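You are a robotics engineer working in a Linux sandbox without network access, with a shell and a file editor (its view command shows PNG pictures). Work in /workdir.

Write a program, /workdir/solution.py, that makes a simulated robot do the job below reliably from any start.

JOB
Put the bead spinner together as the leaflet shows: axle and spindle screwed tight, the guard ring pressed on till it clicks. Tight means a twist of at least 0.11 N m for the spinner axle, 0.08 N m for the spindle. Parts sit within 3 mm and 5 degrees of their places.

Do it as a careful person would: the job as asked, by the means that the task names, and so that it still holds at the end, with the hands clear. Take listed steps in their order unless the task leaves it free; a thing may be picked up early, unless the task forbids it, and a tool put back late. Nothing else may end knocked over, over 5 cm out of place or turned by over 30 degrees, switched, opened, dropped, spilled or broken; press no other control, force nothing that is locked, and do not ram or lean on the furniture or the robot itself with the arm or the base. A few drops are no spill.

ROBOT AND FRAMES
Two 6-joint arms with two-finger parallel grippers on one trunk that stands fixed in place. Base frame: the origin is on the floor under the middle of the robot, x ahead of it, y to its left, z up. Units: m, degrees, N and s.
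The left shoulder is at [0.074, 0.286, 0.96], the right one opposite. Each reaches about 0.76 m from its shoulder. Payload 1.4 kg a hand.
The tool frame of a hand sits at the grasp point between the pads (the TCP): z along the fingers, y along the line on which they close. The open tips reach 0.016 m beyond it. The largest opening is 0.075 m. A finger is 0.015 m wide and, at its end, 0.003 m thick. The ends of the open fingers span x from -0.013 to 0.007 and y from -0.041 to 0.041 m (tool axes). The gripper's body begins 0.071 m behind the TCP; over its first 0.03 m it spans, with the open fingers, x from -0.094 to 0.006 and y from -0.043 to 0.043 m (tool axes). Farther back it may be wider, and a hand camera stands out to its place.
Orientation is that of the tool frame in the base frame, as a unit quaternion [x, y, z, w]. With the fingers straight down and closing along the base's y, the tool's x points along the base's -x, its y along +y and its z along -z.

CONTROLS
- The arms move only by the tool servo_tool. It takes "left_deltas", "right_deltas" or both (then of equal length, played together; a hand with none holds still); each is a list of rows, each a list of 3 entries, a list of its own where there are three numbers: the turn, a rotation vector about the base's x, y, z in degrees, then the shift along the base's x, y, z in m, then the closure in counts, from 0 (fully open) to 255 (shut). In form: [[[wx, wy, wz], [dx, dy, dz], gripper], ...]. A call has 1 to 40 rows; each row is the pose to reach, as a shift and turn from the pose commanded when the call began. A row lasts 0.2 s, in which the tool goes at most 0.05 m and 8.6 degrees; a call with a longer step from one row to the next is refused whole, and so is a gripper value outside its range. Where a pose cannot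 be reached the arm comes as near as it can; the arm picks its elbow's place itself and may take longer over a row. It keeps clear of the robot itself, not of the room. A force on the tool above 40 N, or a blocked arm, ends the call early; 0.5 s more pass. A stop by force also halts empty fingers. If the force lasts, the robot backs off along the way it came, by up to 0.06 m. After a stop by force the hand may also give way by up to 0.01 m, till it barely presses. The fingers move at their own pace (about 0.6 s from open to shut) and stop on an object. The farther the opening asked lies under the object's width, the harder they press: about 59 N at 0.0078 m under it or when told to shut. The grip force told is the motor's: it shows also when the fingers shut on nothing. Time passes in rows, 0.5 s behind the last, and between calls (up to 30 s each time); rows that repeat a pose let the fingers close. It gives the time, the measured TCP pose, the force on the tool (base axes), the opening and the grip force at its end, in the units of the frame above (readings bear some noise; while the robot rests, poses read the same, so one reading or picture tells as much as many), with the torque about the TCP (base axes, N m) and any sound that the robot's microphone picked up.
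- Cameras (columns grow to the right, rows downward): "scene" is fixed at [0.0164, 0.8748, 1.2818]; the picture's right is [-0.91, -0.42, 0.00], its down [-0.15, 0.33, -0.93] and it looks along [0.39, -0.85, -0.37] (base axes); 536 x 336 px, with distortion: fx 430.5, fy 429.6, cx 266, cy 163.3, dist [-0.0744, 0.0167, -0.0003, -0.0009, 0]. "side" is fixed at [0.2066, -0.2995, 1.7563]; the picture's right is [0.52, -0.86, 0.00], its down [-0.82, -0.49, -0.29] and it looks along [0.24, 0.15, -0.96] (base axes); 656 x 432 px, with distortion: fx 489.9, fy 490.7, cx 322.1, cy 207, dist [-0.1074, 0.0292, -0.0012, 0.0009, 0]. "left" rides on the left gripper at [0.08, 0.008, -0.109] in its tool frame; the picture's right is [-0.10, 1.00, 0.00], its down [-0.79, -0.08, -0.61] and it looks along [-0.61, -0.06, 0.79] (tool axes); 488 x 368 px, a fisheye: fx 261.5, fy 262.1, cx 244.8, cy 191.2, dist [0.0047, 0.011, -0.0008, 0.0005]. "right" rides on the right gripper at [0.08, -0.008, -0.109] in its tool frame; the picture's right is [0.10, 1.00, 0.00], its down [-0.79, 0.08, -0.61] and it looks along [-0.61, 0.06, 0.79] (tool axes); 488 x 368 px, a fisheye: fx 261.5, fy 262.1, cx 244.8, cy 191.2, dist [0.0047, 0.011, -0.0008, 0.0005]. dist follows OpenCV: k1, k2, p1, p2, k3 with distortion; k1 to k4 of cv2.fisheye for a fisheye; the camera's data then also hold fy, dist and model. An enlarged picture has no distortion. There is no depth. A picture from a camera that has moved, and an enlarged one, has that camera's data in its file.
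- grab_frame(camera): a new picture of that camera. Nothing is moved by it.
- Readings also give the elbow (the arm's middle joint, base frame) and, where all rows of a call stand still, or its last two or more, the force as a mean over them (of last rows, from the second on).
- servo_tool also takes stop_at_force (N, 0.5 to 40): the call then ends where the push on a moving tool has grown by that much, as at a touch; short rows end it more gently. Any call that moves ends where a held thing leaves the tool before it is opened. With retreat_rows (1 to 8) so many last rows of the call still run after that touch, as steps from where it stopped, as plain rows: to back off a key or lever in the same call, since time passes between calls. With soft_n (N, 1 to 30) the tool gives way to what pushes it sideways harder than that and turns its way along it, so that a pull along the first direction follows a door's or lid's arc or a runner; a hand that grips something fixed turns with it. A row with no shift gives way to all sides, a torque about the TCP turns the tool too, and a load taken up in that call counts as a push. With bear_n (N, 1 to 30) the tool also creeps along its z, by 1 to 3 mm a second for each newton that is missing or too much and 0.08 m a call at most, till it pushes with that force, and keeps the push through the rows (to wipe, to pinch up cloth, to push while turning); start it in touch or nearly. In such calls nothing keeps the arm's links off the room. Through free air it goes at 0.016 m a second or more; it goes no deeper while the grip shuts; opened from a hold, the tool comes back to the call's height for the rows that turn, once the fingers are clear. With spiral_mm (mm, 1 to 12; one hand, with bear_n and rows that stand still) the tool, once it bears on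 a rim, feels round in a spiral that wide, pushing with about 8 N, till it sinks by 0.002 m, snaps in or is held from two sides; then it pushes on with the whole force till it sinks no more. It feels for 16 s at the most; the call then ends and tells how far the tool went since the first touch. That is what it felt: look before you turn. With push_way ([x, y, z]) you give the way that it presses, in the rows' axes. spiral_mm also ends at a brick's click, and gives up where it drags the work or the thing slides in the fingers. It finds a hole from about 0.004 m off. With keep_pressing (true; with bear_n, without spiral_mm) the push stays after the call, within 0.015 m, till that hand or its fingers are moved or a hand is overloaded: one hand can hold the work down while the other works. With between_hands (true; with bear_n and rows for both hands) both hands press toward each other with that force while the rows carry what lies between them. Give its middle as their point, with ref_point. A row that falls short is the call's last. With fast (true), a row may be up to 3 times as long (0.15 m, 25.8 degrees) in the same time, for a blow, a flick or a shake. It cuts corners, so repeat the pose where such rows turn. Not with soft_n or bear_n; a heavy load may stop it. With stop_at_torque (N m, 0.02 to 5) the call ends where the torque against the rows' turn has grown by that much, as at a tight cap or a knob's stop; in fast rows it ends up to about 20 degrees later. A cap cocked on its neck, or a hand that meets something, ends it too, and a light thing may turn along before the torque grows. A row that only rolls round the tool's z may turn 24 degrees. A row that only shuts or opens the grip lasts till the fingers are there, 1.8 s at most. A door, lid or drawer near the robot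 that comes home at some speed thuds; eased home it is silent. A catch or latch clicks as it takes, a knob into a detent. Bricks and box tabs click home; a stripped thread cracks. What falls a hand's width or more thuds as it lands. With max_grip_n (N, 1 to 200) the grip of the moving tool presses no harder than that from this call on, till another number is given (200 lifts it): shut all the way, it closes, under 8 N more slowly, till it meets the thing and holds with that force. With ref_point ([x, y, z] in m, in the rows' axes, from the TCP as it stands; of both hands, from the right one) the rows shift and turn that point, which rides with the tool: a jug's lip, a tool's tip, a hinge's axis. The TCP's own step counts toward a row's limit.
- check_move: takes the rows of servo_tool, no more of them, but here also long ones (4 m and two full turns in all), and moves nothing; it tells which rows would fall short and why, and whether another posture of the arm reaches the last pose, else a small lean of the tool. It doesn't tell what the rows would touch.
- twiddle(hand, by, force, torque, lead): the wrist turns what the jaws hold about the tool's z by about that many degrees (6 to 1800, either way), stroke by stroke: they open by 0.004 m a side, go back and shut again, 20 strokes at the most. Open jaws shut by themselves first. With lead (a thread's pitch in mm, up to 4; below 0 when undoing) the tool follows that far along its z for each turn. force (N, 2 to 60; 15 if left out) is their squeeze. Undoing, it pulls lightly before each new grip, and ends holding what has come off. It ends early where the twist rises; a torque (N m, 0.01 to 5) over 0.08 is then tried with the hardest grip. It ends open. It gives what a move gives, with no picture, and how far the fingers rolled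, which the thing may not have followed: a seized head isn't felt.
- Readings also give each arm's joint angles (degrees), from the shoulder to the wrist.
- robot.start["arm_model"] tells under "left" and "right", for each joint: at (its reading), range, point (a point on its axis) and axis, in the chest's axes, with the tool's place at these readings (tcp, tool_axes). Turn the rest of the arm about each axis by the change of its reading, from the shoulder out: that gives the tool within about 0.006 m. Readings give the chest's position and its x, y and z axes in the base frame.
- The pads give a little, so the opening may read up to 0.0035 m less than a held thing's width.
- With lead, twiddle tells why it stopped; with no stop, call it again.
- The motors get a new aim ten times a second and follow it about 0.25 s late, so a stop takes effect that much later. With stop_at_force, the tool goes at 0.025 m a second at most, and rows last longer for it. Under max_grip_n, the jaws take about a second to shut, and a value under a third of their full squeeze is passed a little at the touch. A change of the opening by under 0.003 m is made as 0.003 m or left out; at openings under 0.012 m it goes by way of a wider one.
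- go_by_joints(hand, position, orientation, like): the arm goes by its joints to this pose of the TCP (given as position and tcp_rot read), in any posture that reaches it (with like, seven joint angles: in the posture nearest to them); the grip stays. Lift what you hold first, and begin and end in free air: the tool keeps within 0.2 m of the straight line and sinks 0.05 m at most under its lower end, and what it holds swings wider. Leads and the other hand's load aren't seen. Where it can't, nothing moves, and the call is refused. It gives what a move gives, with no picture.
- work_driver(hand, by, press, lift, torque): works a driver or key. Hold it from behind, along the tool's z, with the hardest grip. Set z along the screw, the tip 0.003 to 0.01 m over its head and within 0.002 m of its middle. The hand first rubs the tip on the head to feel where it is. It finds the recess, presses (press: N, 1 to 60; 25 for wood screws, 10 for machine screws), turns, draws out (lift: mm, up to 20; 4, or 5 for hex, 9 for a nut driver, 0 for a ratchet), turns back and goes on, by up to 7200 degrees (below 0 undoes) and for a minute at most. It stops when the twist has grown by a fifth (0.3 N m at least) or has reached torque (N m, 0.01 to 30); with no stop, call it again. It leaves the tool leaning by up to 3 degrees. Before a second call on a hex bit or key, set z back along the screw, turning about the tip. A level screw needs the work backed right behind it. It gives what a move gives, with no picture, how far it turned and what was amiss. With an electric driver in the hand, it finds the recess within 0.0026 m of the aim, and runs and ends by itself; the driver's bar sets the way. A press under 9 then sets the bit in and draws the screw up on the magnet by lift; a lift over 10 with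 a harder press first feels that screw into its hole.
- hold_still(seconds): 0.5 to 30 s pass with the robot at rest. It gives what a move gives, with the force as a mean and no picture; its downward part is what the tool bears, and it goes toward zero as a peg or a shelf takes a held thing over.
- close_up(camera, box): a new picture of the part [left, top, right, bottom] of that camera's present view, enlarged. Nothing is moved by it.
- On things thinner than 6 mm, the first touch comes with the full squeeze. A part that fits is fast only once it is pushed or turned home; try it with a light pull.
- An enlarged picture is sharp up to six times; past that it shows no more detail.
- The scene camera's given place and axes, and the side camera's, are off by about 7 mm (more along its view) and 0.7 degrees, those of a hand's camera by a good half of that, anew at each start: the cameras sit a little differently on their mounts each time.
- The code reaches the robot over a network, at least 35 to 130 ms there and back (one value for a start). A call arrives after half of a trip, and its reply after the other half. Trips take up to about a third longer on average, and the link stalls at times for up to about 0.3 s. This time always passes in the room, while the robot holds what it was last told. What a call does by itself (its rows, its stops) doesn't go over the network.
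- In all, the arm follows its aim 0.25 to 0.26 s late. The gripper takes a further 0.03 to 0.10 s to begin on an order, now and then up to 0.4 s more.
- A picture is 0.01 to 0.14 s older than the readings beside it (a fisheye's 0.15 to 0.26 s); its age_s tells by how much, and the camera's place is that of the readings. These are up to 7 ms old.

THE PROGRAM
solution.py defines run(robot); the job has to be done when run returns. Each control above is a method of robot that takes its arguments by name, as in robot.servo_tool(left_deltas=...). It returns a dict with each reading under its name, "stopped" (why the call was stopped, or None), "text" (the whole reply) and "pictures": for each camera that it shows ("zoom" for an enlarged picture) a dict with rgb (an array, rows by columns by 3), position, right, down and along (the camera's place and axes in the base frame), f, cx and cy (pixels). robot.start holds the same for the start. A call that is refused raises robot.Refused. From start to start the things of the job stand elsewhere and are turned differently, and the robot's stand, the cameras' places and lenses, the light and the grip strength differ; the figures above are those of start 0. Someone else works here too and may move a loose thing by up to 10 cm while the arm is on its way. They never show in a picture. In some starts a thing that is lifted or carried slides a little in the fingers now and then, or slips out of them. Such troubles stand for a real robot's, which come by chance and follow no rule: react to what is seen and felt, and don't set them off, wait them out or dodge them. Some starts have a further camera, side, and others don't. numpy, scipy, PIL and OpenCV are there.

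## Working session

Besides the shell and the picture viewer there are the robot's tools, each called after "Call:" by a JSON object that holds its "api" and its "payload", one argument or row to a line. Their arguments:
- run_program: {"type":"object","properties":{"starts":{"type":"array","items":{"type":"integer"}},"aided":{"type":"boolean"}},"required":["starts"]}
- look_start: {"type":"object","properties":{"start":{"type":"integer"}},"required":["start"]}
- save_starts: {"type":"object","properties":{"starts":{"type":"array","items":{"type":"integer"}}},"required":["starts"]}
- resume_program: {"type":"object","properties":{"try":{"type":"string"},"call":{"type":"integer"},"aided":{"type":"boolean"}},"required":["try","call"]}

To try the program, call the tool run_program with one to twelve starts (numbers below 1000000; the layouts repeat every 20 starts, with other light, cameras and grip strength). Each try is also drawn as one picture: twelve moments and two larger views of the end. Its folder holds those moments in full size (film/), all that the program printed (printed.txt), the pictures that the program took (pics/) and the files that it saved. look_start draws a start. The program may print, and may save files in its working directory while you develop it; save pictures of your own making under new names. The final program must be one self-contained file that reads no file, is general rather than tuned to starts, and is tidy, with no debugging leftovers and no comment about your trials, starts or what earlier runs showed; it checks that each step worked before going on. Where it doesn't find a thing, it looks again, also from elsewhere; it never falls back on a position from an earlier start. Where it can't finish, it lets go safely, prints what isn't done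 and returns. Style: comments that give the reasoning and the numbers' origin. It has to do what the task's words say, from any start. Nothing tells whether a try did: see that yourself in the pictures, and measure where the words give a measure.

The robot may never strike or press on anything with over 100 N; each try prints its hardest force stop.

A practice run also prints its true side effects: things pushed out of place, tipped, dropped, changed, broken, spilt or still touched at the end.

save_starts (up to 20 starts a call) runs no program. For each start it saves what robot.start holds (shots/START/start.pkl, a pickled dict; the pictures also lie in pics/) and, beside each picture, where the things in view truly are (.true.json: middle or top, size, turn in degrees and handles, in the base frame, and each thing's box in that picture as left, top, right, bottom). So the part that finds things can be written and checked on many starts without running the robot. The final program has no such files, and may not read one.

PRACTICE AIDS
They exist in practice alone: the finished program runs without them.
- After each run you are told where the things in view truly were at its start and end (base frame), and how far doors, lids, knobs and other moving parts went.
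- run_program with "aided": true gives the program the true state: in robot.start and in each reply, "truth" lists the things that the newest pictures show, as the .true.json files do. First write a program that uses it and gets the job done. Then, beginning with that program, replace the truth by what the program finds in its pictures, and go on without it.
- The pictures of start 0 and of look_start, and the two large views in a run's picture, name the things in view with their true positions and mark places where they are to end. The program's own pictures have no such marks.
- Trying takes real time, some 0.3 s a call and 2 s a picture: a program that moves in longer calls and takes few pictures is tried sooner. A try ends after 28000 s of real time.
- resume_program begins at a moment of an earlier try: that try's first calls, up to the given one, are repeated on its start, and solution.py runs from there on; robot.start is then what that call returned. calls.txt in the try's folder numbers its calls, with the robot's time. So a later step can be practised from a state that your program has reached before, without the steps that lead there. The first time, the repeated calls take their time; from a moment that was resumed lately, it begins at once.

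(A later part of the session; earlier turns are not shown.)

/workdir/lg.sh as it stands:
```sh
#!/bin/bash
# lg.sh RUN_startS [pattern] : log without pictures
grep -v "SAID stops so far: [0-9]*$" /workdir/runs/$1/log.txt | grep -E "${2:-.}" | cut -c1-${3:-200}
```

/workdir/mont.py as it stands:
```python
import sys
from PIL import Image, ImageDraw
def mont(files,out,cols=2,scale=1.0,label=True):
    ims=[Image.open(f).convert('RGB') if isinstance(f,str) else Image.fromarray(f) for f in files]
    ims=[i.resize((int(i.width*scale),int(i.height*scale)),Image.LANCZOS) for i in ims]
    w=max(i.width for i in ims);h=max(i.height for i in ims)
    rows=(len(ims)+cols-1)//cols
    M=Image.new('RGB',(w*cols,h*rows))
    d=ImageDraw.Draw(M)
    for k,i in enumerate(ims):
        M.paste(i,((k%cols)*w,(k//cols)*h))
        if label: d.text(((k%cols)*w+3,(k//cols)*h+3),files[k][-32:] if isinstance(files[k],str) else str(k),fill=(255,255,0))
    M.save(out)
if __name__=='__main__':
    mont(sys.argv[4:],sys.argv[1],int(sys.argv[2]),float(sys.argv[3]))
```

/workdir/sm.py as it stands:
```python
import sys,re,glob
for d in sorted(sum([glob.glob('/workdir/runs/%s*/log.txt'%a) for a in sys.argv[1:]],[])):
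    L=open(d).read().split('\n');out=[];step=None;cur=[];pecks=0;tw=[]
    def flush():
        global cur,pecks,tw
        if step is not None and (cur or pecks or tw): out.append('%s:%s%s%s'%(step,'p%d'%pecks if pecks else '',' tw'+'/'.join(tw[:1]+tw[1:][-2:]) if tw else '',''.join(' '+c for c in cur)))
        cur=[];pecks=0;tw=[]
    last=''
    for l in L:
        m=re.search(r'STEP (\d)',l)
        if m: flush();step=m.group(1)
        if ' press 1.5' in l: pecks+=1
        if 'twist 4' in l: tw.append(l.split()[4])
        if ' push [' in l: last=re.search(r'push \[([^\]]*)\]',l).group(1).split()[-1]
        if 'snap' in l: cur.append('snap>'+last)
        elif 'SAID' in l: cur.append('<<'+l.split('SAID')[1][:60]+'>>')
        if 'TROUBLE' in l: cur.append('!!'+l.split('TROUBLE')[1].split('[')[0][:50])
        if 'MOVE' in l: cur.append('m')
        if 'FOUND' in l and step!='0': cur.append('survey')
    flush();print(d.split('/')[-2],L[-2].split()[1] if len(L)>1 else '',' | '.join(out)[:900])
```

Call:
{"api": "run_program", "payload": {
  "starts": [230,231,232,233,234,235,236,237,238,239,240,241],
  "aided": true
}}

```text
start 230: the program ran to its end; ended at 1171 s after 572 calls; force stops 0; side effects: none; picture: runs/062_start230/film.png
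truly, at the start (base frame, m): spinner foot middle [0.464, -0.097, 0.75], turned -87.0 degrees; ball bearing middle [0.388, -0.274, 0.768], turned 91.0 degrees; ball bearing middle [0.304, -0.276, 0.768], turned 91.0 degrees; spacer sleeve middle [0.346, -0.275, 0.773], turned 91.0 degrees; spinner bowl middle [0.459, 0.086, 0.77], turned 88.0 degrees; beading needle middle [0.476, -0.275, 0.796], turned 111.0 degrees; spinner axle middle [0.335, -0.083, 0.753], turned -11.0 degrees; guard ring middle [0.331, 0.064, 0.752], turned -84.0 degrees; spindle middle [0.296, -0.159, 0.75], turned -178.0 degrees; peg block middle [0.394, -0.274, 0.755], turned -89.0 degrees; coil bridge middle [0.503, -0.425, 0.779], turned 3.0 degrees; brake cheek middle [0.358, -0.465, 0.774], turned -93.0 degrees; plain cheek middle [0.428, -0.465, 0.771], turned -86.0 degrees; leaflet middle [0.64, -0.075, 0.873], turned -90.0 degrees; brake cheek middle [0.358, -0.545, 0.774], turned -87.0 degrees; plain cheek middle [0.428, -0.545, 0.771], turned -94.0 degrees
truly, at the end (base frame, m): spinner foot middle [0.459, -0.089, 0.75], turned -90.0 degrees; ball bearing middle [0.459, -0.066, 0.8], turned 12.0 degrees; ball bearing middle [0.459, -0.067, 0.778], turned 58.0 degrees; spacer sleeve middle [0.459, -0.067, 0.789], turned -33.0 degrees; spinner bowl middle [0.459, -0.066, 0.803], turned -36.0 degrees; beading needle middle [0.465, -0.152, 0.797], turned -90.0 degrees; spinner axle middle [0.459, -0.066, 0.779], turned -149.0 degrees; guard ring middle [0.459, -0.066, 0.814], turned 149.0 degrees; spindle middle [0.459, -0.066, 0.858], turned 53.0 degrees; brake cheek middle [0.358, -0.465, 0.774], turned -93.0 degrees; brake cheek middle [0.358, -0.545, 0.774], turned -87.0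 degrees; plain cheek middle [0.428, -0.465, 0.771], turned -86.0 degrees; plain cheek middle [0.428, -0.545, 0.771], turned -94.0 degrees; peg block middle [0.394, -0.275, 0.755], turned -90.0 degrees; coil bridge middle [0.503, -0.425, 0.779], turned 3.0 degrees; seed bead dish middle [0.333, -0.67, 0.753], turned 90.0 degrees
Trouble: stopped in row 6 (right hand): the held thing left the tool; the commanded pose is now the measured one
Trouble: the bowl has slipped out of the fingers
Trouble: the needle is not where it should be

start 231: the program ran to its end; ended at 1174 s after 572 calls; force stops 0; side effects: none; picture: runs/062_start231/film.png
truly, at the start (base frame, m): spinner foot middle [0.417, -0.059, 0.75], turned -83.0 degrees; ball bearing middle [0.333, -0.209, 0.768], turned 93.0 degrees; ball bearing middle [0.249, -0.213, 0.768], turned 93.0 degrees; spacer sleeve middle [0.291, -0.211, 0.773], turned 93.0 degrees; spinner bowl middle [0.419, 0.128, 0.77], turned -89.0 degrees; beading needle middle [0.42, -0.207, 0.796], turned 113.0 degrees; spinner axle middle [0.277, -0.007, 0.753], turned -166.0 degrees; guard ring middle [0.291, 0.118, 0.752], turned 84.0 degrees; spindle middle [0.292, -0.095, 0.75], turned 106.0 degrees; peg block middle [0.339, -0.208, 0.755], turned -87.0 degrees; leaflet middle [0.597, -0.07, 0.873], turned -90.0 degrees; brake cheek middle [0.308, -0.465, 0.774], turned -93.0 degrees; coil bridge middle [0.453, -0.425, 0.779], turned 3.0 degrees; plain cheek middle [0.378, -0.465, 0.771], turned -86.0 degrees; brake cheek middle [0.308, -0.545, 0.774], turned -87.0 degrees
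truly, at the end (base frame, m): spinner foot middle [0.412, -0.057, 0.75], turned -85.0 degrees; ball bearing middle [0.41, -0.034, 0.778], turned 153.0 degrees; spinner bowl middle [0.41, -0.034, 0.803], turned 176.0 degrees; beading needle middle [0.425, -0.119, 0.797], turned -85.0 degrees; spinner axle middle [0.41, -0.034, 0.779], turned -167.0 degrees; guard ring middle [0.41, -0.034, 0.814], turned -63.0 degrees; spindle middle [0.41, -0.034, 0.858], turned 66.0 degrees; brake cheek middle [0.308, -0.465, 0.774], turned -93.0 degrees; brake cheek middle [0.308, -0.545, 0.774], turned -87.0 degrees; plain cheek middle [0.378, -0.465, 0.771], turned -86.0 degrees; plain cheek middle [0.378, -0.545, 0.771], turned -94.0 degrees; coil bridge middle [0.453, -0.425, 0.779], turned 3.0 degrees; coil bridge middle [0.453, -0.535, 0.779], turned -3.0 degrees; peg block middle [0.34, -0.21, 0.755], turned -88.0 degrees; seed bead dish middle [0.283, -0.67, 0.753], turned 90.0 degrees

start 232: the program ran to its end; ended at 1195 s after 609 calls; force stops 0; side effects: none; picture: runs/062_start232/film.png
truly, at the start (base frame, m): spinner foot middle [0.568, 0.029, 0.75], turned -93.0 degrees; ball bearing middle [0.514, -0.125, 0.768], turned 90.0 degrees; ball bearing middle [0.43, -0.125, 0.768], turned 90.0 degrees; spacer sleeve middle [0.472, -0.125, 0.773], turned 90.0 degrees; spinner bowl middle [0.461, 0.234, 0.77], turned -180.0 degrees; beading needle middle [0.601, -0.128, 0.796], turned 110.0 degrees; spinner axle middle [0.48, -0.21, 0.753], turned 72.0 degrees; guard ring middle [0.423, 0.091, 0.752], turned -77.0 degrees; spindle middle [0.413, -0.042, 0.75], turned -163.0 degrees; peg block middle [0.52, -0.125, 0.755], turned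 -90.0 degrees; brake cheek middle [0.458, -0.365, 0.774], turned -93.0 degrees; plain cheek middle [0.528, -0.365, 0.771], turned -86.0 degrees; brake cheek middle [0.458, -0.445, 0.774], turned -87.0 degrees; coil bridge middle [0.603, -0.325, 0.779], turned 3.0 degrees; plain cheek middle [0.528, -0.445, 0.771], turned -94.0 degrees
truly, at the end (base frame, m): spinner foot middle [0.563, 0.035, 0.75], turned -99.0 degrees; ball bearing middle [0.567, 0.057, 0.8], turned 136.0 degrees; ball bearing middle [0.566, 0.057, 0.778], turned -99.0 degrees; spacer sleeve middle [0.566, 0.057, 0.789], turned -99.0 degrees; spinner bowl middle [0.566, 0.058, 0.803], turned 110.0 degrees; beading needle middle [0.56, -0.028, 0.797], turned -95.0 degrees; spinner axle middle [0.566, 0.057, 0.779], turned 166.0 degrees; guard ring middle [0.566, 0.058, 0.814], turned -136.0 degrees; spindle middle [0.566, 0.058, 0.858], turned -131.0 degrees; brake cheek middle [0.458, -0.445, 0.774], turned -87.0 degrees; brake cheek middle [0.458, -0.365, 0.774], turned -93.0 degrees; seed bead dish middle [0.433, -0.57, 0.753], turned 90.0 degrees; plain cheek middle [0.528, -0.445, 0.771], turned -94.0 degrees; plain cheek middle [0.528, -0.365, 0.771], turned -86.0 degrees; coil bridge middle [0.603, -0.435, 0.779], turned -3.0 degrees; coil bridge middle [0.603, -0.325, 0.779], turned 3.0 degrees

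start 233: the program ran to its end; ended at 1146 s after 583 calls; force stops 0; side effects: none; picture: runs/062_start233/film.png
truly, at the start (base frame, m): spinner foot middle [0.513, -0.073, 0.75], turned -90.0 degrees; ball bearing middle [0.439, -0.205, 0.768], turned 84.0 degrees; ball bearing middle [0.356, -0.197, 0.768], turned 84.0 degrees; spacer sleeve middle [0.398, -0.201, 0.773], turned 84.0 degrees; spinner bowl middle [0.519, 0.103, 0.77], turned 96.0 degrees; beading needle middle [0.526, -0.217, 0.796], turned 104.0 degrees; spinner axle middle [0.481, -0.29, 0.753], turned -160.0 degrees; guard ring middle [0.387, 0.066, 0.752], turned 90.0 degrees; spindle middle [0.381, -0.051, 0.75], turned -176.0 degrees; peg block middle [0.445, -0.206, 0.755], turned -96.0 degrees; brake cheek middle [0.408, -0.465, 0.774], turned -93.0 degrees; plain cheek middle [0.478, -0.465, 0.771], turned -86.0 degrees; coil bridge middle [0.553, -0.425, 0.779], turned 3.0 degrees; brake cheek middle [0.408, -0.545, 0.774], turned -87.0 degrees; plain cheek middle [0.478, -0.545, 0.771], turned -94.0 degrees; leaflet middle [0.692, -0.091, 0.873], turned -90.0 degrees
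truly, at the end (base frame, m): spinner foot middle [0.507, -0.066, 0.75], turned -95.0 degrees; ball bearing middle [0.51, -0.043, 0.8], turned -164.0 degrees; ball bearing middle [0.51, -0.043, 0.778], turned 16.0 degrees; spacer sleeve middle [0.51, -0.043, 0.789], turned -119.0 degrees; spinner bowl middle [0.51, -0.043, 0.803], turned 108.0 degrees; beading needle middle [0.508, -0.13, 0.797], turned -97.0 degrees; spinner axle middle [0.509, -0.043, 0.779], turned -143.0 degrees; guard ring middle [0.51, -0.043, 0.814], turned 71.0 degrees; spindle middle [0.51, -0.043, 0.858], turned 114.0 degrees; brake cheek middle [0.408, -0.465, 0.774], turned -93.0 degrees; brake cheek middle [0.408, -0.545, 0.774], turned -87.0 degrees; plain cheek middle [0.478, -0.465, 0.771], turned -86.0 degrees; plain cheek middle [0.478, -0.545, 0.771], turned -94.0 degrees; peg block middle [0.446, -0.207, 0.755], turned -97.0 degrees; seed bead dish middle [0.383, -0.67, 0.753], turned 90.0 degrees; coil bridge middle [0.553, -0.425, 0.779], turned 3.0 degrees

start 234: the program ran to its end; ended at 1174 s after 601 calls; force stops 0; side effects: none; picture: runs/062_start234/film.png
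truly, at the start (base frame, m): spinner foot middle [0.514, -0.091, 0.75], turned -92.0 degrees; ball bearing middle [0.456, -0.277, 0.768], turned 86.0 degrees; ball bearing middle [0.372, -0.272, 0.768], turned 86.0 degrees; spacer sleeve middle [0.414, -0.274, 0.773], turned 86.0 degrees; spinner bowl middle [0.525, 0.126, 0.77], turned 86.0 degrees; beading needle middle [0.543, -0.285, 0.796], turned 106.0 degrees; spinner axle middle [0.364, -0.023, 0.753], turned 105.0 degrees; guard ring middle [0.385, 0.099, 0.752], turned -104.0 degrees; spindle middle [0.393, -0.138, 0.75], turned -78.0 degrees; peg block middle [0.462, -0.278, 0.755], turned -94.0 degrees; brake cheek middle [0.408, -0.465, 0.774], turned -93.0 degrees; plain cheek middle [0.478, -0.465, 0.771], turned -86.0 degrees; coil bridge middle [0.553, -0.425, 0.779], turned 3.0 degrees; brake cheek middle [0.408, -0.545, 0.774], turned -87.0 degrees; plain cheek middle [0.478, -0.545, 0.771], turned -94.0 degrees; leaflet middle [0.692, -0.077, 0.873], turned -89.0 degrees
truly, at the end (base frame, m): spinner foot middle [0.513, -0.085, 0.75], turned -93.0 degrees; ball bearing middle [0.514, -0.063, 0.8], turned 103.0 degrees; ball bearing middle [0.514, -0.063, 0.778], turned -1.0 degrees; spacer sleeve middle [0.514, -0.063, 0.789], turned -3.0 degrees; spinner bowl middle [0.515, -0.062, 0.803], turned 60.0 degrees; beading needle middle [0.517, -0.149, 0.797], turned -95.0 degrees; spinner axle middle [0.515, -0.062, 0.779], turned -166.0 degrees; guard ring middle [0.515, -0.062, 0.814], turned 158.0 degrees; spindle middle [0.515, -0.062, 0.858], turned 0.0 degrees; brake cheek middle [0.408, -0.465, 0.774], turned -93.0 degrees; brake cheek middle [0.408, -0.545, 0.774], turned -87.0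 degrees; plain cheek middle [0.478, -0.465, 0.771], turned -86.0 degrees; plain cheek middle [0.478, -0.545, 0.771], turned -94.0 degrees; peg block middle [0.464, -0.278, 0.755], turned -94.0 degrees; seed bead dish middle [0.383, -0.67, 0.753], turned 90.0 degrees; coil bridge middle [0.553, -0.425, 0.779], turned 3.0 degrees
Trouble: the axle is not where it should be

start 235: the program ran to its end; ended at 1146 s after 593 calls; force stops 0; side effects: none; picture: runs/062_start235/film.png
truly, at the start (base frame, m): spinner foot middle [0.556, -0.039, 0.75], turned -87.0 degrees; ball bearing middle [0.49, -0.178, 0.768], turned 85.0 degrees; ball bearing middle [0.407, -0.17, 0.768], turned 85.0 degrees; spacer sleeve middle [0.448, -0.174, 0.773], turned 85.0 degrees; spinner bowl middle [0.562, 0.131, 0.77], turned 91.0 degrees; beading needle middle [0.577, -0.188, 0.796], turned 105.0 degrees; spinner axle middle [0.411, -0.084, 0.753], turned 62.0 degrees; guard ring middle [0.418, 0.151, 0.752], turned 127.0 degrees; spindle middle [0.411, 0.016, 0.75], turned 110.0 degrees; peg block middle [0.496, -0.178, 0.755], turned -95.0 degrees; brake cheek middle [0.458, -0.415, 0.774], turned -93.0 degrees; plain cheek middle [0.528, -0.415, 0.771], turned -86.0 degrees; coil bridge middle [0.603, -0.375, 0.779], turned 3.0 degrees; leaflet middle [0.747, -0.02, 0.873], turned -90.0 degrees
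truly, at the end (base frame, m): spinner foot middle [0.551, -0.035, 0.75], turned -87.0 degrees; ball bearing middle [0.55, -0.012, 0.8], turned 123.0 degrees; ball bearing middle [0.55, -0.012, 0.778], turned 13.0 degrees; spacer sleeve middle [0.55, -0.012, 0.789], turned 10.0 degrees; spinner bowl middle [0.55, -0.013, 0.803], turned 108.0 degrees; beading needle middle [0.56, -0.097, 0.797], turned -86.0 degrees; spinner axle middle [0.55, -0.012, 0.779], turned -162.0 degrees; guard ring middle [0.55, -0.013, 0.814], turned 106.0 degrees; spindle middle [0.55, -0.013, 0.858], turned -178.0 degrees; brake cheek middle [0.458, -0.415, 0.774], turned -93.0 degrees; brake cheek middle [0.458, -0.495, 0.774], turned -87.0 degrees; plain cheek middle [0.528, -0.415, 0.771], turned -86.0 degrees; seed bead dish middle [0.433, -0.62, 0.753], turned 90.0 degrees; plain cheek middle [0.528, -0.495, 0.771], turned -94.0 degrees; peg block middle [0.496, -0.178, 0.755], turned -95.0 degrees; coil bridge middle [0.603, -0.375, 0.779], turned 3.0 degrees
Trouble: stopped in row 2 (right hand): the arm was blocked (hand on something outside); the commanded pose is now the measured one
Trouble: the guard ring did not click
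Trouble: the right hand has met something

start 236: the program ran to its end; ended at 1107 s after 523 calls; force stops 0; side effects: none; picture: runs/062_start236/film.png
truly, at the start (base frame, m): spinner foot middle [0.419, 0.041, 0.75], turned -90.0 degrees; ball bearing middle [0.367, -0.168, 0.768], turned 76.0 degrees; ball bearing middle [0.286, -0.148, 0.768], turned 76.0 degrees; spacer sleeve middle [0.327, -0.158, 0.773], turned 76.0 degrees; spinner bowl middle [0.42, 0.214, 0.77], turned 91.0 degrees; beading needle middle [0.452, -0.19, 0.796], turned 96.0 degrees; spinner axle middle [0.256, -0.023, 0.753], turned -172.0 degrees; guard ring middle [0.262, 0.081, 0.752], turned 101.0 degrees; spindle middle [0.303, 0.217, 0.75], turned -172.0 degrees; peg block middle [0.373, -0.169, 0.755], turned -104.0 degrees; brake cheek middle [0.308, -0.365, 0.774], turned -93.0 degrees; leaflet middle [0.599, 0.064, 0.873], turned -91.0 degrees; coil bridge middle [0.453, -0.325, 0.779], turned 3.0 degrees; plain cheek middle [0.378, -0.365, 0.771], turned -86.0 degrees; brake cheek middle [0.308, -0.445, 0.774], turned -87.0 degrees; plain cheek middle [0.378, -0.445, 0.771], turned -94.0 degrees
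truly, at the end (base frame, m): spinner foot middle [0.415, 0.046, 0.75], turned -95.0 degrees; ball bearing middle [0.417, 0.069, 0.8], turned 67.0 degrees; ball bearing middle [0.417, 0.068, 0.778], turned 65.0 degrees; spacer sleeve middle [0.417, 0.069, 0.789], turned 66.0 degrees; spinner bowl middle [0.417, 0.069, 0.803], turned -5.0 degrees; beading needle middle [0.416, -0.018, 0.797], turned -94.0 degrees; spinner axle middle [0.417, 0.069, 0.779], turned -136.0 degrees; guard ring middle [0.417, 0.069, 0.814], turned 66.0 degrees; spindle middle [0.417, 0.069, 0.858], turned 54.0 degrees; brake cheek middle [0.308, -0.445, 0.774], turned -87.0 degrees; brake cheek middle [0.308, -0.365, 0.774], turned -93.0 degrees; plain cheek middle [0.378, -0.445, 0.771], turned -94.0 degrees; plain cheek middle [0.378, -0.365, 0.771], turned -86.0 degrees; seed bead dish middle [0.283, -0.57, 0.753], turned 90.0 degrees; coil bridge middle [0.453, -0.435, 0.779], turned -3.0 degrees; coil bridge middle [0.453, -0.325, 0.779], turned 3.0 degrees

start 237: the program ran to its end; ended at 1058 s after 500 calls; force stops 0; side effects: none; picture: runs/062_start237/film.png
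truly, at the start (base frame, m): spinner foot middle [0.554, -0.022, 0.75], turned -91.0 degrees; ball bearing middle [0.512, -0.18, 0.768], turned 90.0 degrees; ball bearing middle [0.428, -0.18, 0.768], turned 90.0 degrees; spacer sleeve middle [0.47, -0.18, 0.773], turned 90.0 degrees; spinner bowl middle [0.583, 0.138, 0.77], turned 93.0 degrees; beading needle middle [0.599, -0.182, 0.796], turned 110.0 degrees; spinner axle middle [0.488, -0.278, 0.753], turned 70.0 degrees; guard ring middle [0.413, 0.055, 0.752], turned 11.0 degrees; spindle middle [0.498, 0.22, 0.75], turned 101.0 degrees; peg block middle [0.518, -0.18, 0.755], turned -90.0 degrees; brake cheek middle [0.458, -0.415, 0.774], turned -93.0 degrees; plain cheek middle [0.528, -0.415, 0.771], turned -86.0 degrees; coil bridge middle [0.603, -0.375, 0.779], turned 3.0 degrees; brake cheek middle [0.458, -0.495, 0.774], turned -87.0 degrees; plain cheek middle [0.528, -0.495, 0.771], turned -94.0 degrees; coil bridge middle [0.603, -0.485, 0.779], turned -3.0 degrees
truly, at the end (base frame, m): spinner foot middle [0.547, -0.016, 0.75], turned -96.0 degrees; ball bearing middle [0.549, 0.007, 0.8], turned 131.0 degrees; ball bearing middle [0.549, 0.007, 0.778], turned -4.0 degrees; spacer sleeve middle [0.549, 0.007, 0.789], turned -50.0 degrees; spinner bowl middle [0.549, 0.007, 0.803], turned 27.0 degrees; beading needle middle [0.548, -0.079, 0.797], turned -94.0 degrees; spinner axle middle [0.549, 0.007, 0.779], turned -173.0 degrees; guard ring middle [0.549, 0.007, 0.814], turned -84.0 degrees; spindle middle [0.549, 0.007, 0.858], turned 101.0 degrees; brake cheek middle [0.458, -0.415, 0.774], turned -93.0 degrees; brake cheek middle [0.458, -0.495, 0.774], turned -87.0 degrees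; plain cheek middle [0.528, -0.415, 0.771], turned -86.0 degrees; seed bead dish middle [0.433, -0.62, 0.753], turned 90.0 degrees; plain cheek middle [0.528, -0.495, 0.771], turned -94.0 degrees; coil bridge middle [0.603, -0.375, 0.779], turned 3.0 degrees; coil bridge middle [0.603, -0.485, 0.779], turned -3.0 degrees

start 238: the program ran to its end; ended at 1132 s after 565 calls; force stops 0; side effects: none; picture: runs/062_start238/film.png
truly, at the start (base frame, m): spinner foot middle [0.476, 0.051, 0.75], turned -90.0 degrees; ball bearing middle [0.397, -0.133, 0.768], turned 82.0 degrees; ball bearing middle [0.314, -0.121, 0.768], turned 82.0 degrees; spacer sleeve middle [0.355, -0.127, 0.773], turned 82.0 degrees; spinner bowl middle [0.468, 0.225, 0.77], turned 106.0 degrees; beading needle middle [0.483, -0.147, 0.796], turned 102.0 degrees; spinner axle middle [0.393, -0.224, 0.753], turned -44.0 degrees; guard ring middle [0.335, 0.122, 0.752], turned 178.0 degrees; spindle middle [0.353, 0.008, 0.75], turned 82.0 degrees; peg block middle [0.403, -0.133, 0.755], turned -98.0 degrees; brake cheek middle [0.358, -0.365, 0.774], turned -93.0 degrees; plain cheek middle [0.428, -0.365, 0.771], turned -86.0 degrees; coil bridge middle [0.503, -0.325, 0.779], turned 3.0 degrees; brake cheek middle [0.358, -0.445, 0.774], turned -87.0 degrees; leaflet middle [0.649, 0.037, 0.873], turned -89.0 degrees; plain cheek middle [0.428, -0.445, 0.771], turned -94.0 degrees
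truly, at the end (base frame, m): spinner foot middle [0.472, 0.055, 0.75], turned -93.0 degrees; ball bearing middle [0.473, 0.077, 0.8], turned 116.0 degrees; ball bearing middle [0.473, 0.077, 0.778], turned -152.0 degrees; spacer sleeve middle [0.473, 0.077, 0.789], turned 162.0 degrees; spinner bowl middle [0.473, 0.078, 0.803], turned 69.0 degrees; beading needle middle [0.476, -0.009, 0.797], turned -91.0 degrees; guard ring middle [0.473, 0.078, 0.814], turned -147.0 degrees; spindle middle [0.473, 0.078, 0.858], turned 142.0 degrees; brake cheek middle [0.358, -0.445, 0.774], turned -87.0 degrees; brake cheek middle [0.358, -0.365, 0.774], turned -93.0 degrees; plain cheek middle [0.428, -0.445, 0.771], turned -94.0 degrees; plain cheek middle [0.428, -0.365, 0.771], turned -86.0 degrees; seed bead dish middle [0.333, -0.57, 0.753], turned 90.0 degrees; coil bridge middle [0.503, -0.435, 0.779], turned -3.0 degrees; coil bridge middle [0.503, -0.325, 0.779], turned 3.0 degrees; peg block middle [0.404, -0.132, 0.755], turned -99.0 degrees

start 239: the program ran to its end; ended at 1062 s after 556 calls; force stops 0; side effects: none; picture: runs/062_start239/film.png
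truly, at the start (base frame, m): spinner foot middle [0.567, -0.106, 0.75], turned -93.0 degrees; ball bearing middle [0.513, -0.25, 0.768], turned 87.0 degrees; ball bearing middle [0.429, -0.246, 0.768], turned 87.0 degrees; spacer sleeve middle [0.471, -0.248, 0.773], turned 87.0 degrees; spinner bowl middle [0.566, 0.077, 0.77], turned 71.0 degrees; beading needle middle [0.6, -0.256, 0.796], turned 107.0 degrees; spinner axle middle [0.389, -0.361, 0.753], turned -103.0 degrees; guard ring middle [0.422, 0.098, 0.752], turned -84.0 degrees; spindle middle [0.429, -0.046, 0.75], turned 139.0 degrees; peg block middle [0.519, -0.25, 0.755], turned -93.0 degrees; brake cheek middle [0.458, -0.465, 0.774], turned -93.0 degrees; plain cheek middle [0.528, -0.465, 0.771], turned -86.0 degrees
truly, at the end (base frame, m): spinner foot middle [0.56, -0.105, 0.75], turned -96.0 degrees; ball bearing middle [0.563, -0.082, 0.8], turned 158.0 degrees; ball bearing middle [0.563, -0.082, 0.778], turned -155.0 degrees; spacer sleeve middle [0.563, -0.082, 0.789], turned 159.0 degrees; spinner bowl middle [0.563, -0.083, 0.803], turned 12.0 degrees; beading needle middle [0.561, -0.169, 0.797], turned -97.0 degrees; spinner axle middle [0.563, -0.082, 0.779], turned -150.0 degrees; guard ring middle [0.563, -0.083, 0.814], turned -123.0 degrees; spindle middle [0.563, -0.083, 0.858], turned 70.0 degrees; brake cheek middle [0.458, -0.465, 0.774], turned -93.0 degrees; brake cheek middle [0.458, -0.545, 0.774], turned -87.0 degrees; plain cheek middle [0.528, -0.465, 0.771], turned -86.0 degrees; plain cheek middle [0.528, -0.545, 0.771], turned -94.0 degrees; seed bead dish middle [0.433, -0.67, 0.753], turned 90.0 degrees; peg block middle [0.515, -0.251, 0.755], turned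 -92.0 degrees; coil bridge middle [0.603, -0.425, 0.779], turned 3.0 degrees

start 240: the program ran to its end; ended at 1231 s after 673 calls; force stops 0; side effects: none; picture: runs/062_start240/film.png
truly, at the start (base frame, m): spinner foot middle [0.55, -0.081, 0.75], turned -90.0 degrees; ball bearing middle [0.482, -0.247, 0.768], turned 85.0 degrees; ball bearing middle [0.398, -0.24, 0.768], turned 85.0 degrees; spacer sleeve middle [0.44, -0.244, 0.773], turned 85.0 degrees; spinner bowl middle [0.546, 0.103, 0.77], turned 87.0 degrees; beading needle middle [0.569, -0.257, 0.796], turned 105.0 degrees; spinner axle middle [0.557, -0.364, 0.753], turned 120.0 degrees; guard ring middle [0.397, 0.102, 0.752], turned 81.0 degrees; spindle middle [0.393, -0.148, 0.75], turned 144.0 degrees; peg block middle [0.488, -0.248, 0.755], turned -95.0 degrees; brake cheek middle [0.458, -0.465, 0.774], turned -93.0 degrees; plain cheek middle [0.528, -0.465, 0.771], turned -86.0 degrees; brake cheek middle [0.458, -0.545, 0.774], turned -87.0 degrees; coil bridge middle [0.603, -0.425, 0.779], turned 3.0 degrees; plain cheek middle [0.528, -0.545, 0.771], turned -94.0 degrees
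truly, at the end (base frame, m): spinner foot middle [0.548, -0.074, 0.75], turned -93.0 degrees; ball bearing middle [0.549, -0.051, 0.8], turned 170.0 degrees; ball bearing middle [0.549, -0.051, 0.778], turned -84.0 degrees; spacer sleeve middle [0.549, -0.051, 0.789], turned -175.0 degrees; spinner bowl middle [0.549, -0.051, 0.803], turned 67.0 degrees; beading needle middle [0.552, -0.138, 0.797], turned -94.0 degrees; spinner axle middle [0.549, -0.051, 0.779], turned 98.0 degrees; guard ring middle [0.549, -0.051, 0.814], turned 20.0 degrees; spindle middle [0.549, -0.051, 0.858], turned -158.0 degrees; brake cheek middle [0.458, -0.465, 0.774], turned -93.0 degrees; brake cheek middle [0.458, -0.545, 0.774], turned -87.0 degrees; plain cheek middle [0.528, -0.465, 0.771], turned -86.0 degrees; peg block middle [0.488, -0.249, 0.755], turned -95.0 degrees; plain cheek middle [0.528, -0.545, 0.771], turned -94.0 degrees; seed bead dish middle [0.433, -0.67, 0.753], turned 90.0 degrees; coil bridge middle [0.603, -0.425, 0.779], turned 3.0 degrees
Trouble: stopped in row 5 (right hand): the held thing left the tool; the commanded pose is now the measured one

start 241: the program ran to its end; ended at 1053 s after 527 calls; force stops 0; side effects: none; picture: runs/062_start241/film.png
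truly, at the start (base frame, m): spinner foot middle [0.51, -0.037, 0.75], turned -86.0 degrees; ball bearing middle [0.461, -0.223, 0.768], turned 81.0 degrees; ball bearing middle [0.378, -0.21, 0.768], turned 81.0 degrees; spacer sleeve middle [0.419, -0.216, 0.773], turned 81.0 degrees; spinner bowl middle [0.519, 0.178, 0.77], turned 93.0 degrees; beading needle middle [0.547, -0.238, 0.796], turned 101.0 degrees; spinner axle middle [0.395, 0.003, 0.753], turned 45.0 degrees; guard ring middle [0.392, 0.118, 0.752], turned 91.0 degrees; spindle middle [0.367, -0.086, 0.75], turned -90.0 degrees; peg block middle [0.467, -0.224, 0.755], turned -99.0 degrees; brake cheek middle [0.408, -0.415, 0.774], turned -93.0 degrees; plain cheek middle [0.478, -0.415, 0.771], turned -86.0 degrees; coil bridge middle [0.553, -0.375, 0.779], turned 3.0 degrees; brake cheek middle [0.408, -0.495, 0.774], turned -87.0 degrees
truly, at the end (base frame, m): spinner foot middle [0.505, -0.029, 0.75], turned -87.0 degrees; ball bearing middle [0.504, -0.006, 0.8], turned 82.0 degrees; ball bearing middle [0.504, -0.006, 0.778], turned 82.0 degrees; spacer sleeve middle [0.504, -0.006, 0.789], turned 81.0 degrees; spinner bowl middle [0.504, -0.007, 0.803], turned 91.0 degrees; beading needle middle [0.515, -0.092, 0.797], turned -88.0 degrees; spinner axle middle [0.504, -0.007, 0.779], turned -171.0 degrees; guard ring middle [0.504, -0.007, 0.814], turned 39.0 degrees; spindle middle [0.504, -0.007, 0.858], turned 160.0 degrees; brake cheek middle [0.408, -0.415, 0.774], turned -93.0 degrees; brake cheek middle [0.408, -0.495, 0.774], turned -87.0 degrees; plain cheek middle [0.478, -0.415, 0.771], turned -86.0 degrees; plain cheek middle [0.478, -0.495, 0.771], turned -94.0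 degrees; seed bead dish middle [0.383, -0.62, 0.753], turned 90.0 degrees; peg block middle [0.466, -0.224, 0.755], turned -99.0 degrees; coil bridge middle [0.553, -0.375, 0.779], turned 3.0 degrees
```

```bash
cd /workdir; python sm.py 062 | cut -c1-520; for s in 230 231 232 233 234 235 236 237 238 239 240 241; do ./lg.sh 062_start$s "HOOK" 150 | tail -n 1; done
```

```text
062_start230 1166.4 1:p4 tw0.03/0.19/0.36 | 2:p5 | 3:p3 | 4:p1 | 6:p4 << stopped in row 6 (right hand): the held thing left the tool>> !! stopped in row 6 (right hand): the held thing lef !! the bowl has slipped out of the fingers  survey | 7:p1 snap>-14. | 8:p1 tw0.02/0.13/0.18 | 9:p2 m !! the needle is not where it should be  survey m
062_start231 1167.6 1:p2 tw-0.0/0.18/0.28 | 2:p5 | 3:p3 | 4:p1 | 6:p6 | 7:p1 snap>-16. | 8:p2 tw0.03/0.11/0.19 | 9:p2 m m
062_start232 1188.7 1:p4 tw0.03/0.26 | 2:p4 | 3:p3 | 4:p1 | 6:p4 | 7:p1 snap>-16. | 8:p4 tw0.02/0.12/0.13 | 9:p3 m m m
062_start233 1139.1 1:p2 tw0.02/0.17/0.42 | 2:p4 | 3:p5 | 4:p1 | 6:p4 | 7:p1 snap>-16. | 8:p1 tw0.03/0.12/0.15 | 9:p6 m m
062_start234 1168.2 1:p2 tw0.0/0.2 !! the axle is not where it should be  survey | 2:p5 | 3:p3 | 4:p1 | 6:p4 | 7:p1 snap>-16. | 8:p1 tw0.03/0.12/0.15 | 9:p2 m m
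062_start235 1141.0 1:p2 tw-0.0/0.17/0.32 | 2:p4 | 3:p3 | 4:p1 | 6:p4 | 7:p1 << stopped in row 2 (right hand): the arm was blocked (hand on>> !! stopped in row 2 (right hand): the arm was blocke !! the guard ring did not click  !! the right hand has met something  snap>-18. | 8:p1 tw0.0/0.1/0.13 | 9:p2 m m m
062_start236 1100.8 1:p2 tw0.04/0.36 | 2:p6 | 3:p3 | 4:p1 | 6:p4 | 7:p1 snap>-16. | 8:p1 tw0.02/0.11/0.16 | 9:p2 m m
062_start237 1052.0 1:p4 tw0.02/0.24 | 2:p4 | 3:p3 | 4:p1 | 6:p4 | 7:p1 snap>-16. | 8:p1 tw-0.0/0.11 | 9:p2 m m m
062_start238 1126.3 1:p2 tw0.04/0.44 | 2:p4 | 3:p3 | 4:p1 | 6:p4 | 7:p1 snap>-14. | 8:p2 tw0.01/0.11/0.14 | 9:p4 m m m
062_start239 1057.3 1:p3 tw0.01/0.28 | 2:p4 | 3:p4 | 4:p1 | 6:p4 | 7:p1 snap>-18. | 8:p3 tw0.04/0.14/0.16 | 9:p2 m m
062_start240 1226.0 1:p3 tw0.02/0.18/0.42 << stopped in row 5 (right hand): the held thing left the tool>> !! stopped in row 5 (right hand): the held thing lef survey | 2:p4 | 3:p5 | 4:p1 | 6:p4 | 7:p1 snap>-14. | 8:p1 tw-0.0/0.08/0.12 | 9:p4 m m
062_start241 1047.1 1:p4 tw0.02/0.3 | 2:p4 | 3:p3 | 4:p1 | 6:p6 | 7:p1 snap>-14. | 8:p1 tw0.02/0.11/0.15 | 9:p2 m m
 571 1166.4 HOOK 90.8 world 1.5 T:needle [0.465, -0.152] y-90 t0 z0.745 T:r foot [0.459, -0.089] y-90 t0 z0.74
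 571 1167.6 HOOK 90.8 world 5.8 T:needle [0.425, -0.119] y-85 t0 z0.745 T:r foot [0.412, -0.057] y-85 t0 z0.74
 608 1188.7 HOOK 90.0 world -9.3 T:needle [0.56, -0.028] y-95 t0 z0.745 T:r foot [0.563, 0.035] y-99 t0 z0.74
 582 1139.1 HOOK 88.3 world -8.1 T:needle [0.508, -0.13] y-97 t0 z0.745 T:r foot [0.507, -0.066] y-95 t0 z0.74
 600 1168.2 HOOK 90.0 world -2.7 T:needle [0.517, -0.149] y-95 t0 z0.745 T:r foot [0.513, -0.085] y-93 t0 z0.74
 592 1141.0 HOOK 90.0 world 1.0 T:needle [0.56, -0.097] y-86 t0 z0.745 T:r foot [0.551, -0.035] y-87 t0 z0.74
 522 1100.8 HOOK 89.9 world -4.9 T:needle [0.416, -0.018] y-94 t0 z0.745 T:r foot [0.415, 0.046] y-95 t0 z0.74
 499 1052.0 HOOK 91.0 world -5.2 T:needle [0.548, -0.079] y-94 t0 z0.745 T:r foot [0.547, -0.016] y-96 t0 z0.74
 564 1126.3 HOOK 88.3 world -5.4 T:needle [0.476, -0.009] y-91 t0 z0.745 T:r foot [0.472, 0.055] y-93 t0 z0.74
 555 1057.3 HOOK 87.7 world -8.4 T:needle [0.561, -0.169] y-97 t0 z0.745 T:r foot [0.56, -0.105] y-96 t0 z0.74
 672 1226.0 HOOK 88.1 world -5.4 T:needle [0.552, -0.138] y-94 t0 z0.745 T:r foot [0.548, -0.074] y-93 t0 z0.74
 526 1047.1 HOOK 88.9 world 1.2 T:needle [0.515, -0.092] y-88 t0 z0.745 T:r foot [0.505, -0.029] y-87 t0 z0.74
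```

```bash
cd /workdir && ./lg.sh 062_start230 . 200 | grep -B5 -A12 "TROUBLE the bowl" | head -n 30;  ./lg.sh 062_start235 . 200 | sed -n '/AT guard ring/,/STEP 8/p' | tail -n 32; ./lg.sh 062_start232 . 150 | tail -n 22
```

```text
 275  498.0 AT bowl right hd 39 lean 35 room 62 miss [0.4 0.1 0.4]
 276  500.0 shut right 0.033
 278  502.4   o075 r BOWL 0.85/289 s1.1 [ 0.2  0.4  0.6 -0.4  0.2 -0. ]
 279  505.2 SAID stopped in row 6 (right hand): the held thing left the tool; the commanded pose is now the measured one
 279  505.2 TROUBLE stopped in row 6 (right hand): the held thing left the tool; the commanded pose is now the measured one [('set_bowl', 1954), ('mount', 1845), ('put_in', 1760), ('travel', 1406), ('
 280  507.0 TROUBLE the bowl has slipped out of the fingers [('set_bowl', 1954), ('mount', 1842), ('best_turn', 1730), ('check_grip', 1622)]
 284  518.5   o076 l sight 1.00/145 s1.3 [-1.6  4.1 -0.3 -0.2  0.3 -1.7]
 286  521.8   o077 l sight 0.83/107 s1.9 [ 2.  -1.8 -1.   0.1  0.1  0.2]
 288  524.1   o078 l sight 0.96/89 s1.4 [ 0.8  0.4 -0.4 -0.2  0.3  0.1]
 291  532.1   o079 r sight 0.97/127 s1.5 [-1.7 -1.3 -0.1  0.1  0.   0.3]
 293  535.4   o080 r sight 0.76/127 s1.7 [ 0.1 -0.4 -0.4  0.2  0.1  0.5]
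 295  538.4   o081 r sight 0.93/67 s1.3 [ 0.4  0.7 -0.7  0.2  0.   0. ]
 295  538.4 FOUND foot [453.8 -89.1] -89 rack [ 391.3 -273.7] bowl (457, 81, 767, 0, 0) d ring (322, 64, 752, 0, 0) pindle (312, -186, 749, 104, 96) needle (473, -267, 772, 0, 0)
 298  551.9 INSPECTED bowl [459.9  82.5 769.5] 0 0 T:r bowl [0.464, 0.079] y99 t0 z0.74
 305  568.2   o082 r BOWL 0.84/317 s1.2 [-1.4 -1.   3.1 -0.3  0.3 -0. ]
 308  571.0   o083 r BOWL 0.75/331 s0.7 [-0.5  0.1 -0.5 -0.4  0.4 -0. ]
 309  573.2 AT bowl right hd 39 lean 35 room 60 miss [-0.5 -0.6 -1.2]
 310  575.0 shut right 0.033
 548 1074.9 AT needle right hd -29 lean 57 room 46 miss [ 0.7 -0.   0.8]
 549 1077.9 shut right 0.0109
 552 1086.5   o124 r sight 0.96/188 s0.6 [-0.4  1.1 -0.   0.  -0.1 -0.2]
 553 1086.5   o125 r NEEDLE 0.85/118 s2.0 [-0.8 -1.2 -1.3 -0.2 -0.1  0.2]
 556 1088.9   o126 r FOOT 0.82/208 s1.6 [-0.5  1.5  1.1  0.2 -0.2  0.1]
 557 1088.9   o127 r NEEDLE 0.85/119 s0.6 [ 0.   0.6 -0.1  0.5 -0.1  0. ]
 560 1091.5   o128 r FOOT 0.82/230 s2.4 [-0.9  2.  -0.8  0.   0.1  0.2]
 564 1096.6 press 1.5 short [ 0.2 -1.  -3.8]
 565 1098.3 press 1.5 short [ 0.4 -1.3 -1.6]
 568 1102.9   o129 r sight 0.99/83 s1.2 [-0.3  1.  -0.1 -0.1 -0.2 -0.1]
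 569 1102.9   o130 r NEEDLE 1.00/99 s1.0 [-1.1 -0.6  1.6  0.2  0.1  0. ]
 569 1102.9 CONFIRMED needle T:needle [0.56, -0.098] y-88 t0 z0.745 T:r foot [0.551, -0.035] y-87 t0 z0.74
 571 1106.8   o131 r sight 0.65/93 s1.3 [ 0.5  0.5 -0.5  0.1  0.1  0.2]
 572 1106.8   o132 r NEEDLE 1.00/57 s1.0 [-0.8 -0.1  1.7 -0.6  0.9  0. ]
 572 1106.8 hookview 88.5 12.3 4.3 hd 22
 574 1111.9   o133 r sight 0.94/112 s1.0 [-0.1  0.2 -0.1  0.2 -0.1  0.1]
 575 1111.9   o134 r NEEDLE 0.98/61 s1.4 [-1.  -0.   2.7  0.7 -0.1 -0. ]
 575 1111.9 hookview 85.5 16.9 6.8 hd 71
 575 1111.9 HOOK 87.4 world -1.7 T:needle [0.56, -0.098] y-88 t0 z0.745 T:r foot [0.551, -0.035] y-87 t0 z0.74
 575 1111.9 MOVE right lean 57 (15, True, np.float64(15.260947687638396))
 579 1118.4   o135 r NEEDLE 0.98/83 s1.2 [ 0.9 -0.3  3.3  0.2  0.1  0. ]
 581 1120.6   o136 r NEEDLE 0.92/108 s2.0 [ 0.1  2.3 -2.2  0.  -0.1  0. ]
 582 1122.8 AT needle right hd 60 lean 56 room 48 miss [ 0.3  0.7 -0.2]
 583 1127.0 shut right 0.0109
 588 1135.7   o137 r sight 0.63/93 s1.3 [ 0.5  0.4 -0.4  0.1  0.2  0.2]
 589 1135.7   o138 r NEEDLE 0.97/61 s1.1 [-1.2  0.4  1.9 -0.6  0.8 -0. ]
 589 1135.7 hookview 90.0 12.9 4.6 hd 22
 591 1141.0   o139 r sight 0.95/106 s0.8 [ 0.   0.3 -0.1  0.2 -0.1 -0. ]
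 592 1141.0   o140 r NEEDLE 0.97/61 s1.5 [-1.2 -0.2  2.9  0.4 -0.2  0. ]
 592 1141.0 hookview 88.5 16.9 6.4 hd 72
 592 1141.0 HOOK 90.0 world 1.0 T:needle [0.56, -0.097] y-86 t0 z0.745 T:r foot [0.551, -0.035] y-87 t0 z0.74
 592 1141.0 DUMP end
 582 1128.1   o134 r NEEDLE 0.98/101 s1.3 [-0.3 -1.3  2.2  0.3  0.4 -0. ]
 582 1128.1 CONFIRMED needle T:needle [0.561, -0.029] y-100 t0 z0.745 T:r foot [0.563, 0.035] y-99 t0 z0.74
 584 1132.2   o135 r sight 0.80/74 s1.4 [ 0.8  0.4 -0.9  0.4 -0.   0.1]
 585 1132.2   o136 r NEEDLE 0.98/64 s1.3 [-0.8 -0.3  2.4 -0.6  0.7 -0. ]
 585 1132.2 hookview 88.5 12.5 6.5 hd 29
 588 1144.5   o137 l sight 0.86/63 s1.1 [ 0.3 -0.4 -0.5  0.1 -0.2  0.1]
 589 1144.5   o138 l NEEDLE 1.00/58 s0.9 [ 3.4 -2.  -1.2 -0.3 -0.3  0. ]
 589 1144.5 hookview 84.0 10.9 5.0 hd -34
 589 1144.5 HOOK 84.2 world -15.0 T:needle [0.561, -0.029] y-100 t0 z0.745 T:r foot [0.563, 0.035] y-99 t0 z0.74
 589 1144.5 MOVE right lean 57 (18, True, np.float64(18.577864156120594))
 594 1158.7   o139 r NEEDLE 0.94/83 s1.1 [-2.2 -0.1  2.6  0.3  0.3  0. ]
 596 1160.9   o140 r NEEDLE 0.90/112 s0.9 [-0.2  0.8 -1.   0.1  0.1  0. ]
 597 1163.2 AT needle right hd 80 lean 56 room 39 miss [ 0.  -0.4 -0.6]
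 598 1167.4 shut right 0.0108
 603 1176.5   o141 r sight 0.69/78 s0.6 [ 0.3  0.2 -0.3  0.2 -0.   0. ]
 604 1176.5   o142 r NEEDLE 1.00/62 s1.3 [-1.   0.4  2.5 -0.6  0.6  0. ]
 604 1176.5 hookview 94.5 10.7 7.4 hd 29
 607 1188.7   o143 l sight 0.90/59 s0.9 [ 0.2 -0.3 -0.5  0.  -0.2  0.1]
 608 1188.7   o144 l NEEDLE 1.00/58 s0.8 [ 2.5 -1.2 -1.2  0.1  0.2 -0. ]
 608 1188.7 hookview 88.5 11.0 5.2 hd -34
 608 1188.7 HOOK 90.0 world -9.3 T:needle [0.56, -0.028] y-95 t0 z0.745 T:r foot [0.563, 0.035] y-99 t0 z0.74
 608 1188.7 DUMP end
```

```bash
cd /workdir && cat dev/off.py dev/t15.py | head -n 60; ls dev; ls -d runs/0[56]* | wc -l
```

```text
# offline helpers
import glob,sys,os,pickle
sys.path.insert(0,'/workdir');os.chdir('/workdir')
for f in sorted(glob.glob('/workdir/src/[a-z]_*.py'))+['/workdir/dev/lab.py']: exec(compile(open(f).read(),f,'exec'))
from mont import mont
def viewof(e): return View(e['lens'],e['tint'],e['tool'],e['mount'],e['opening'])
def refit(path):
    e=restore(path);return Fit(viewof(e),e['shape'],e['guess'],e['spread'],e['covers'])
exec(open('/workdir/dev/off.py').read())
def hd(tool): return '%d/%d'%(bearing_of(-tool[:3,0]+tool[:3,2]),angle(tool[:3,2],-Z))
def load(path):
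    d=restore(path);j=d['job'] if isinstance(d,dict) else d;fresh={p.name:p for p in kit()}
    for p in j.parts: p.__dict__.update({k:v for k,v in fresh[p.name].__dict__.items() if k not in('place','mounted','proud','fast','base','astray')});p.__dict__.setdefault('astray',False);p.base=fresh[p.name].base and j.ring
    j.shunned=[]
    return j
class Stop(Exception): pass
def f_take(s,part,side,tool,held,width,opening):
    out.append('take %s %s rel%d w%d/%d'%(side[0],hd(tool),angle(held[:3,2],-Z),width*1e3,opening*1e3));h=s.hands[side];h.part,h.held=part,held;part.place=None;return h
def f_lay(s,hand,place): out.append('lay %s h%d'%(np.int32(mm(place[:2,3])),bearing_of(place[:3,2])));hand.part.place=place;hand.part=None
def f_put(s,hand,turn,mark,mouth,sink,heights):
    out.append('put %s tilt%d'%(hd(pose(r=turn)@inv(hand.held)),angle(turn[:,2],Z)));return lambda h:None
def f_go(s,hand,*a): hand.part=None
Bench.take=f_take;Bench.lay_down=f_lay;Bench.put_in=f_put;Bench.let_go=f_go;Bench.check_grip=Bench.inspect=Bench.hand_over=lambda *a:None
def f_leave(s,hand,part,*a): hand.part=None;part.mounted=True
Job.leave=f_leave;Hand.lower=lambda *a:None
if __name__=='__main__':
  for path in sys.argv[1:]:
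    j=load(path);out=[];t0=time.time()
    try:
        j.stand_axle_up();j.mount(j.axle,None,9,3.8,(30,8),5.2,5.2)
    except Trouble as e: out.append(str(e))
    print(path[-22:],' | '.join(out),round(time.time()-t0))
base.py
body.py
cal.py
cal2.py
dbg.py
e1.py
e2.py
e3.py
e4.py
e5.py
fake.py
fing.py
fing2.py
fit.py
kin.py
lab.py
off.py
p3.py
p4.py
plot.py
prof.py
prof2.py
proto.py
reach.py
st.py
synth.py
t.py
t1.py
t10.py
t11.py
t12.py
t13.py
t14.py
t15.py
t16.py
t17.py
t18.py
t19.py
t2.py
t20.py
t21.py
t22.py
t23.py
t24.py
t25.py
t26.py
t27.py
t28.py
t29.py
t3.py
t30.py
t31.py
t32.py
t33.py
t34.py
t35.py
t4.py
t40.py
t41.py
t42.py
t43.py
t44.py
t45.py
t46.py
t47.py
t48.py
t5.py
t6.py
t7.py
t8.py
t9.py
x1.py
x10.py
x11.py
x12.py
x13.py
x14.py
x15.py
x16.py
x17.py
x18.py
x19.py
x2.py
x3.py
x4.py
x5.py
x6.py
x7.py
x8.py
x9.py
y1.py
y2.py
z1.py
z2.py
z3.py
z4.py
z5.py
z6.py
z7.py
z8.py
z9.py
97
```

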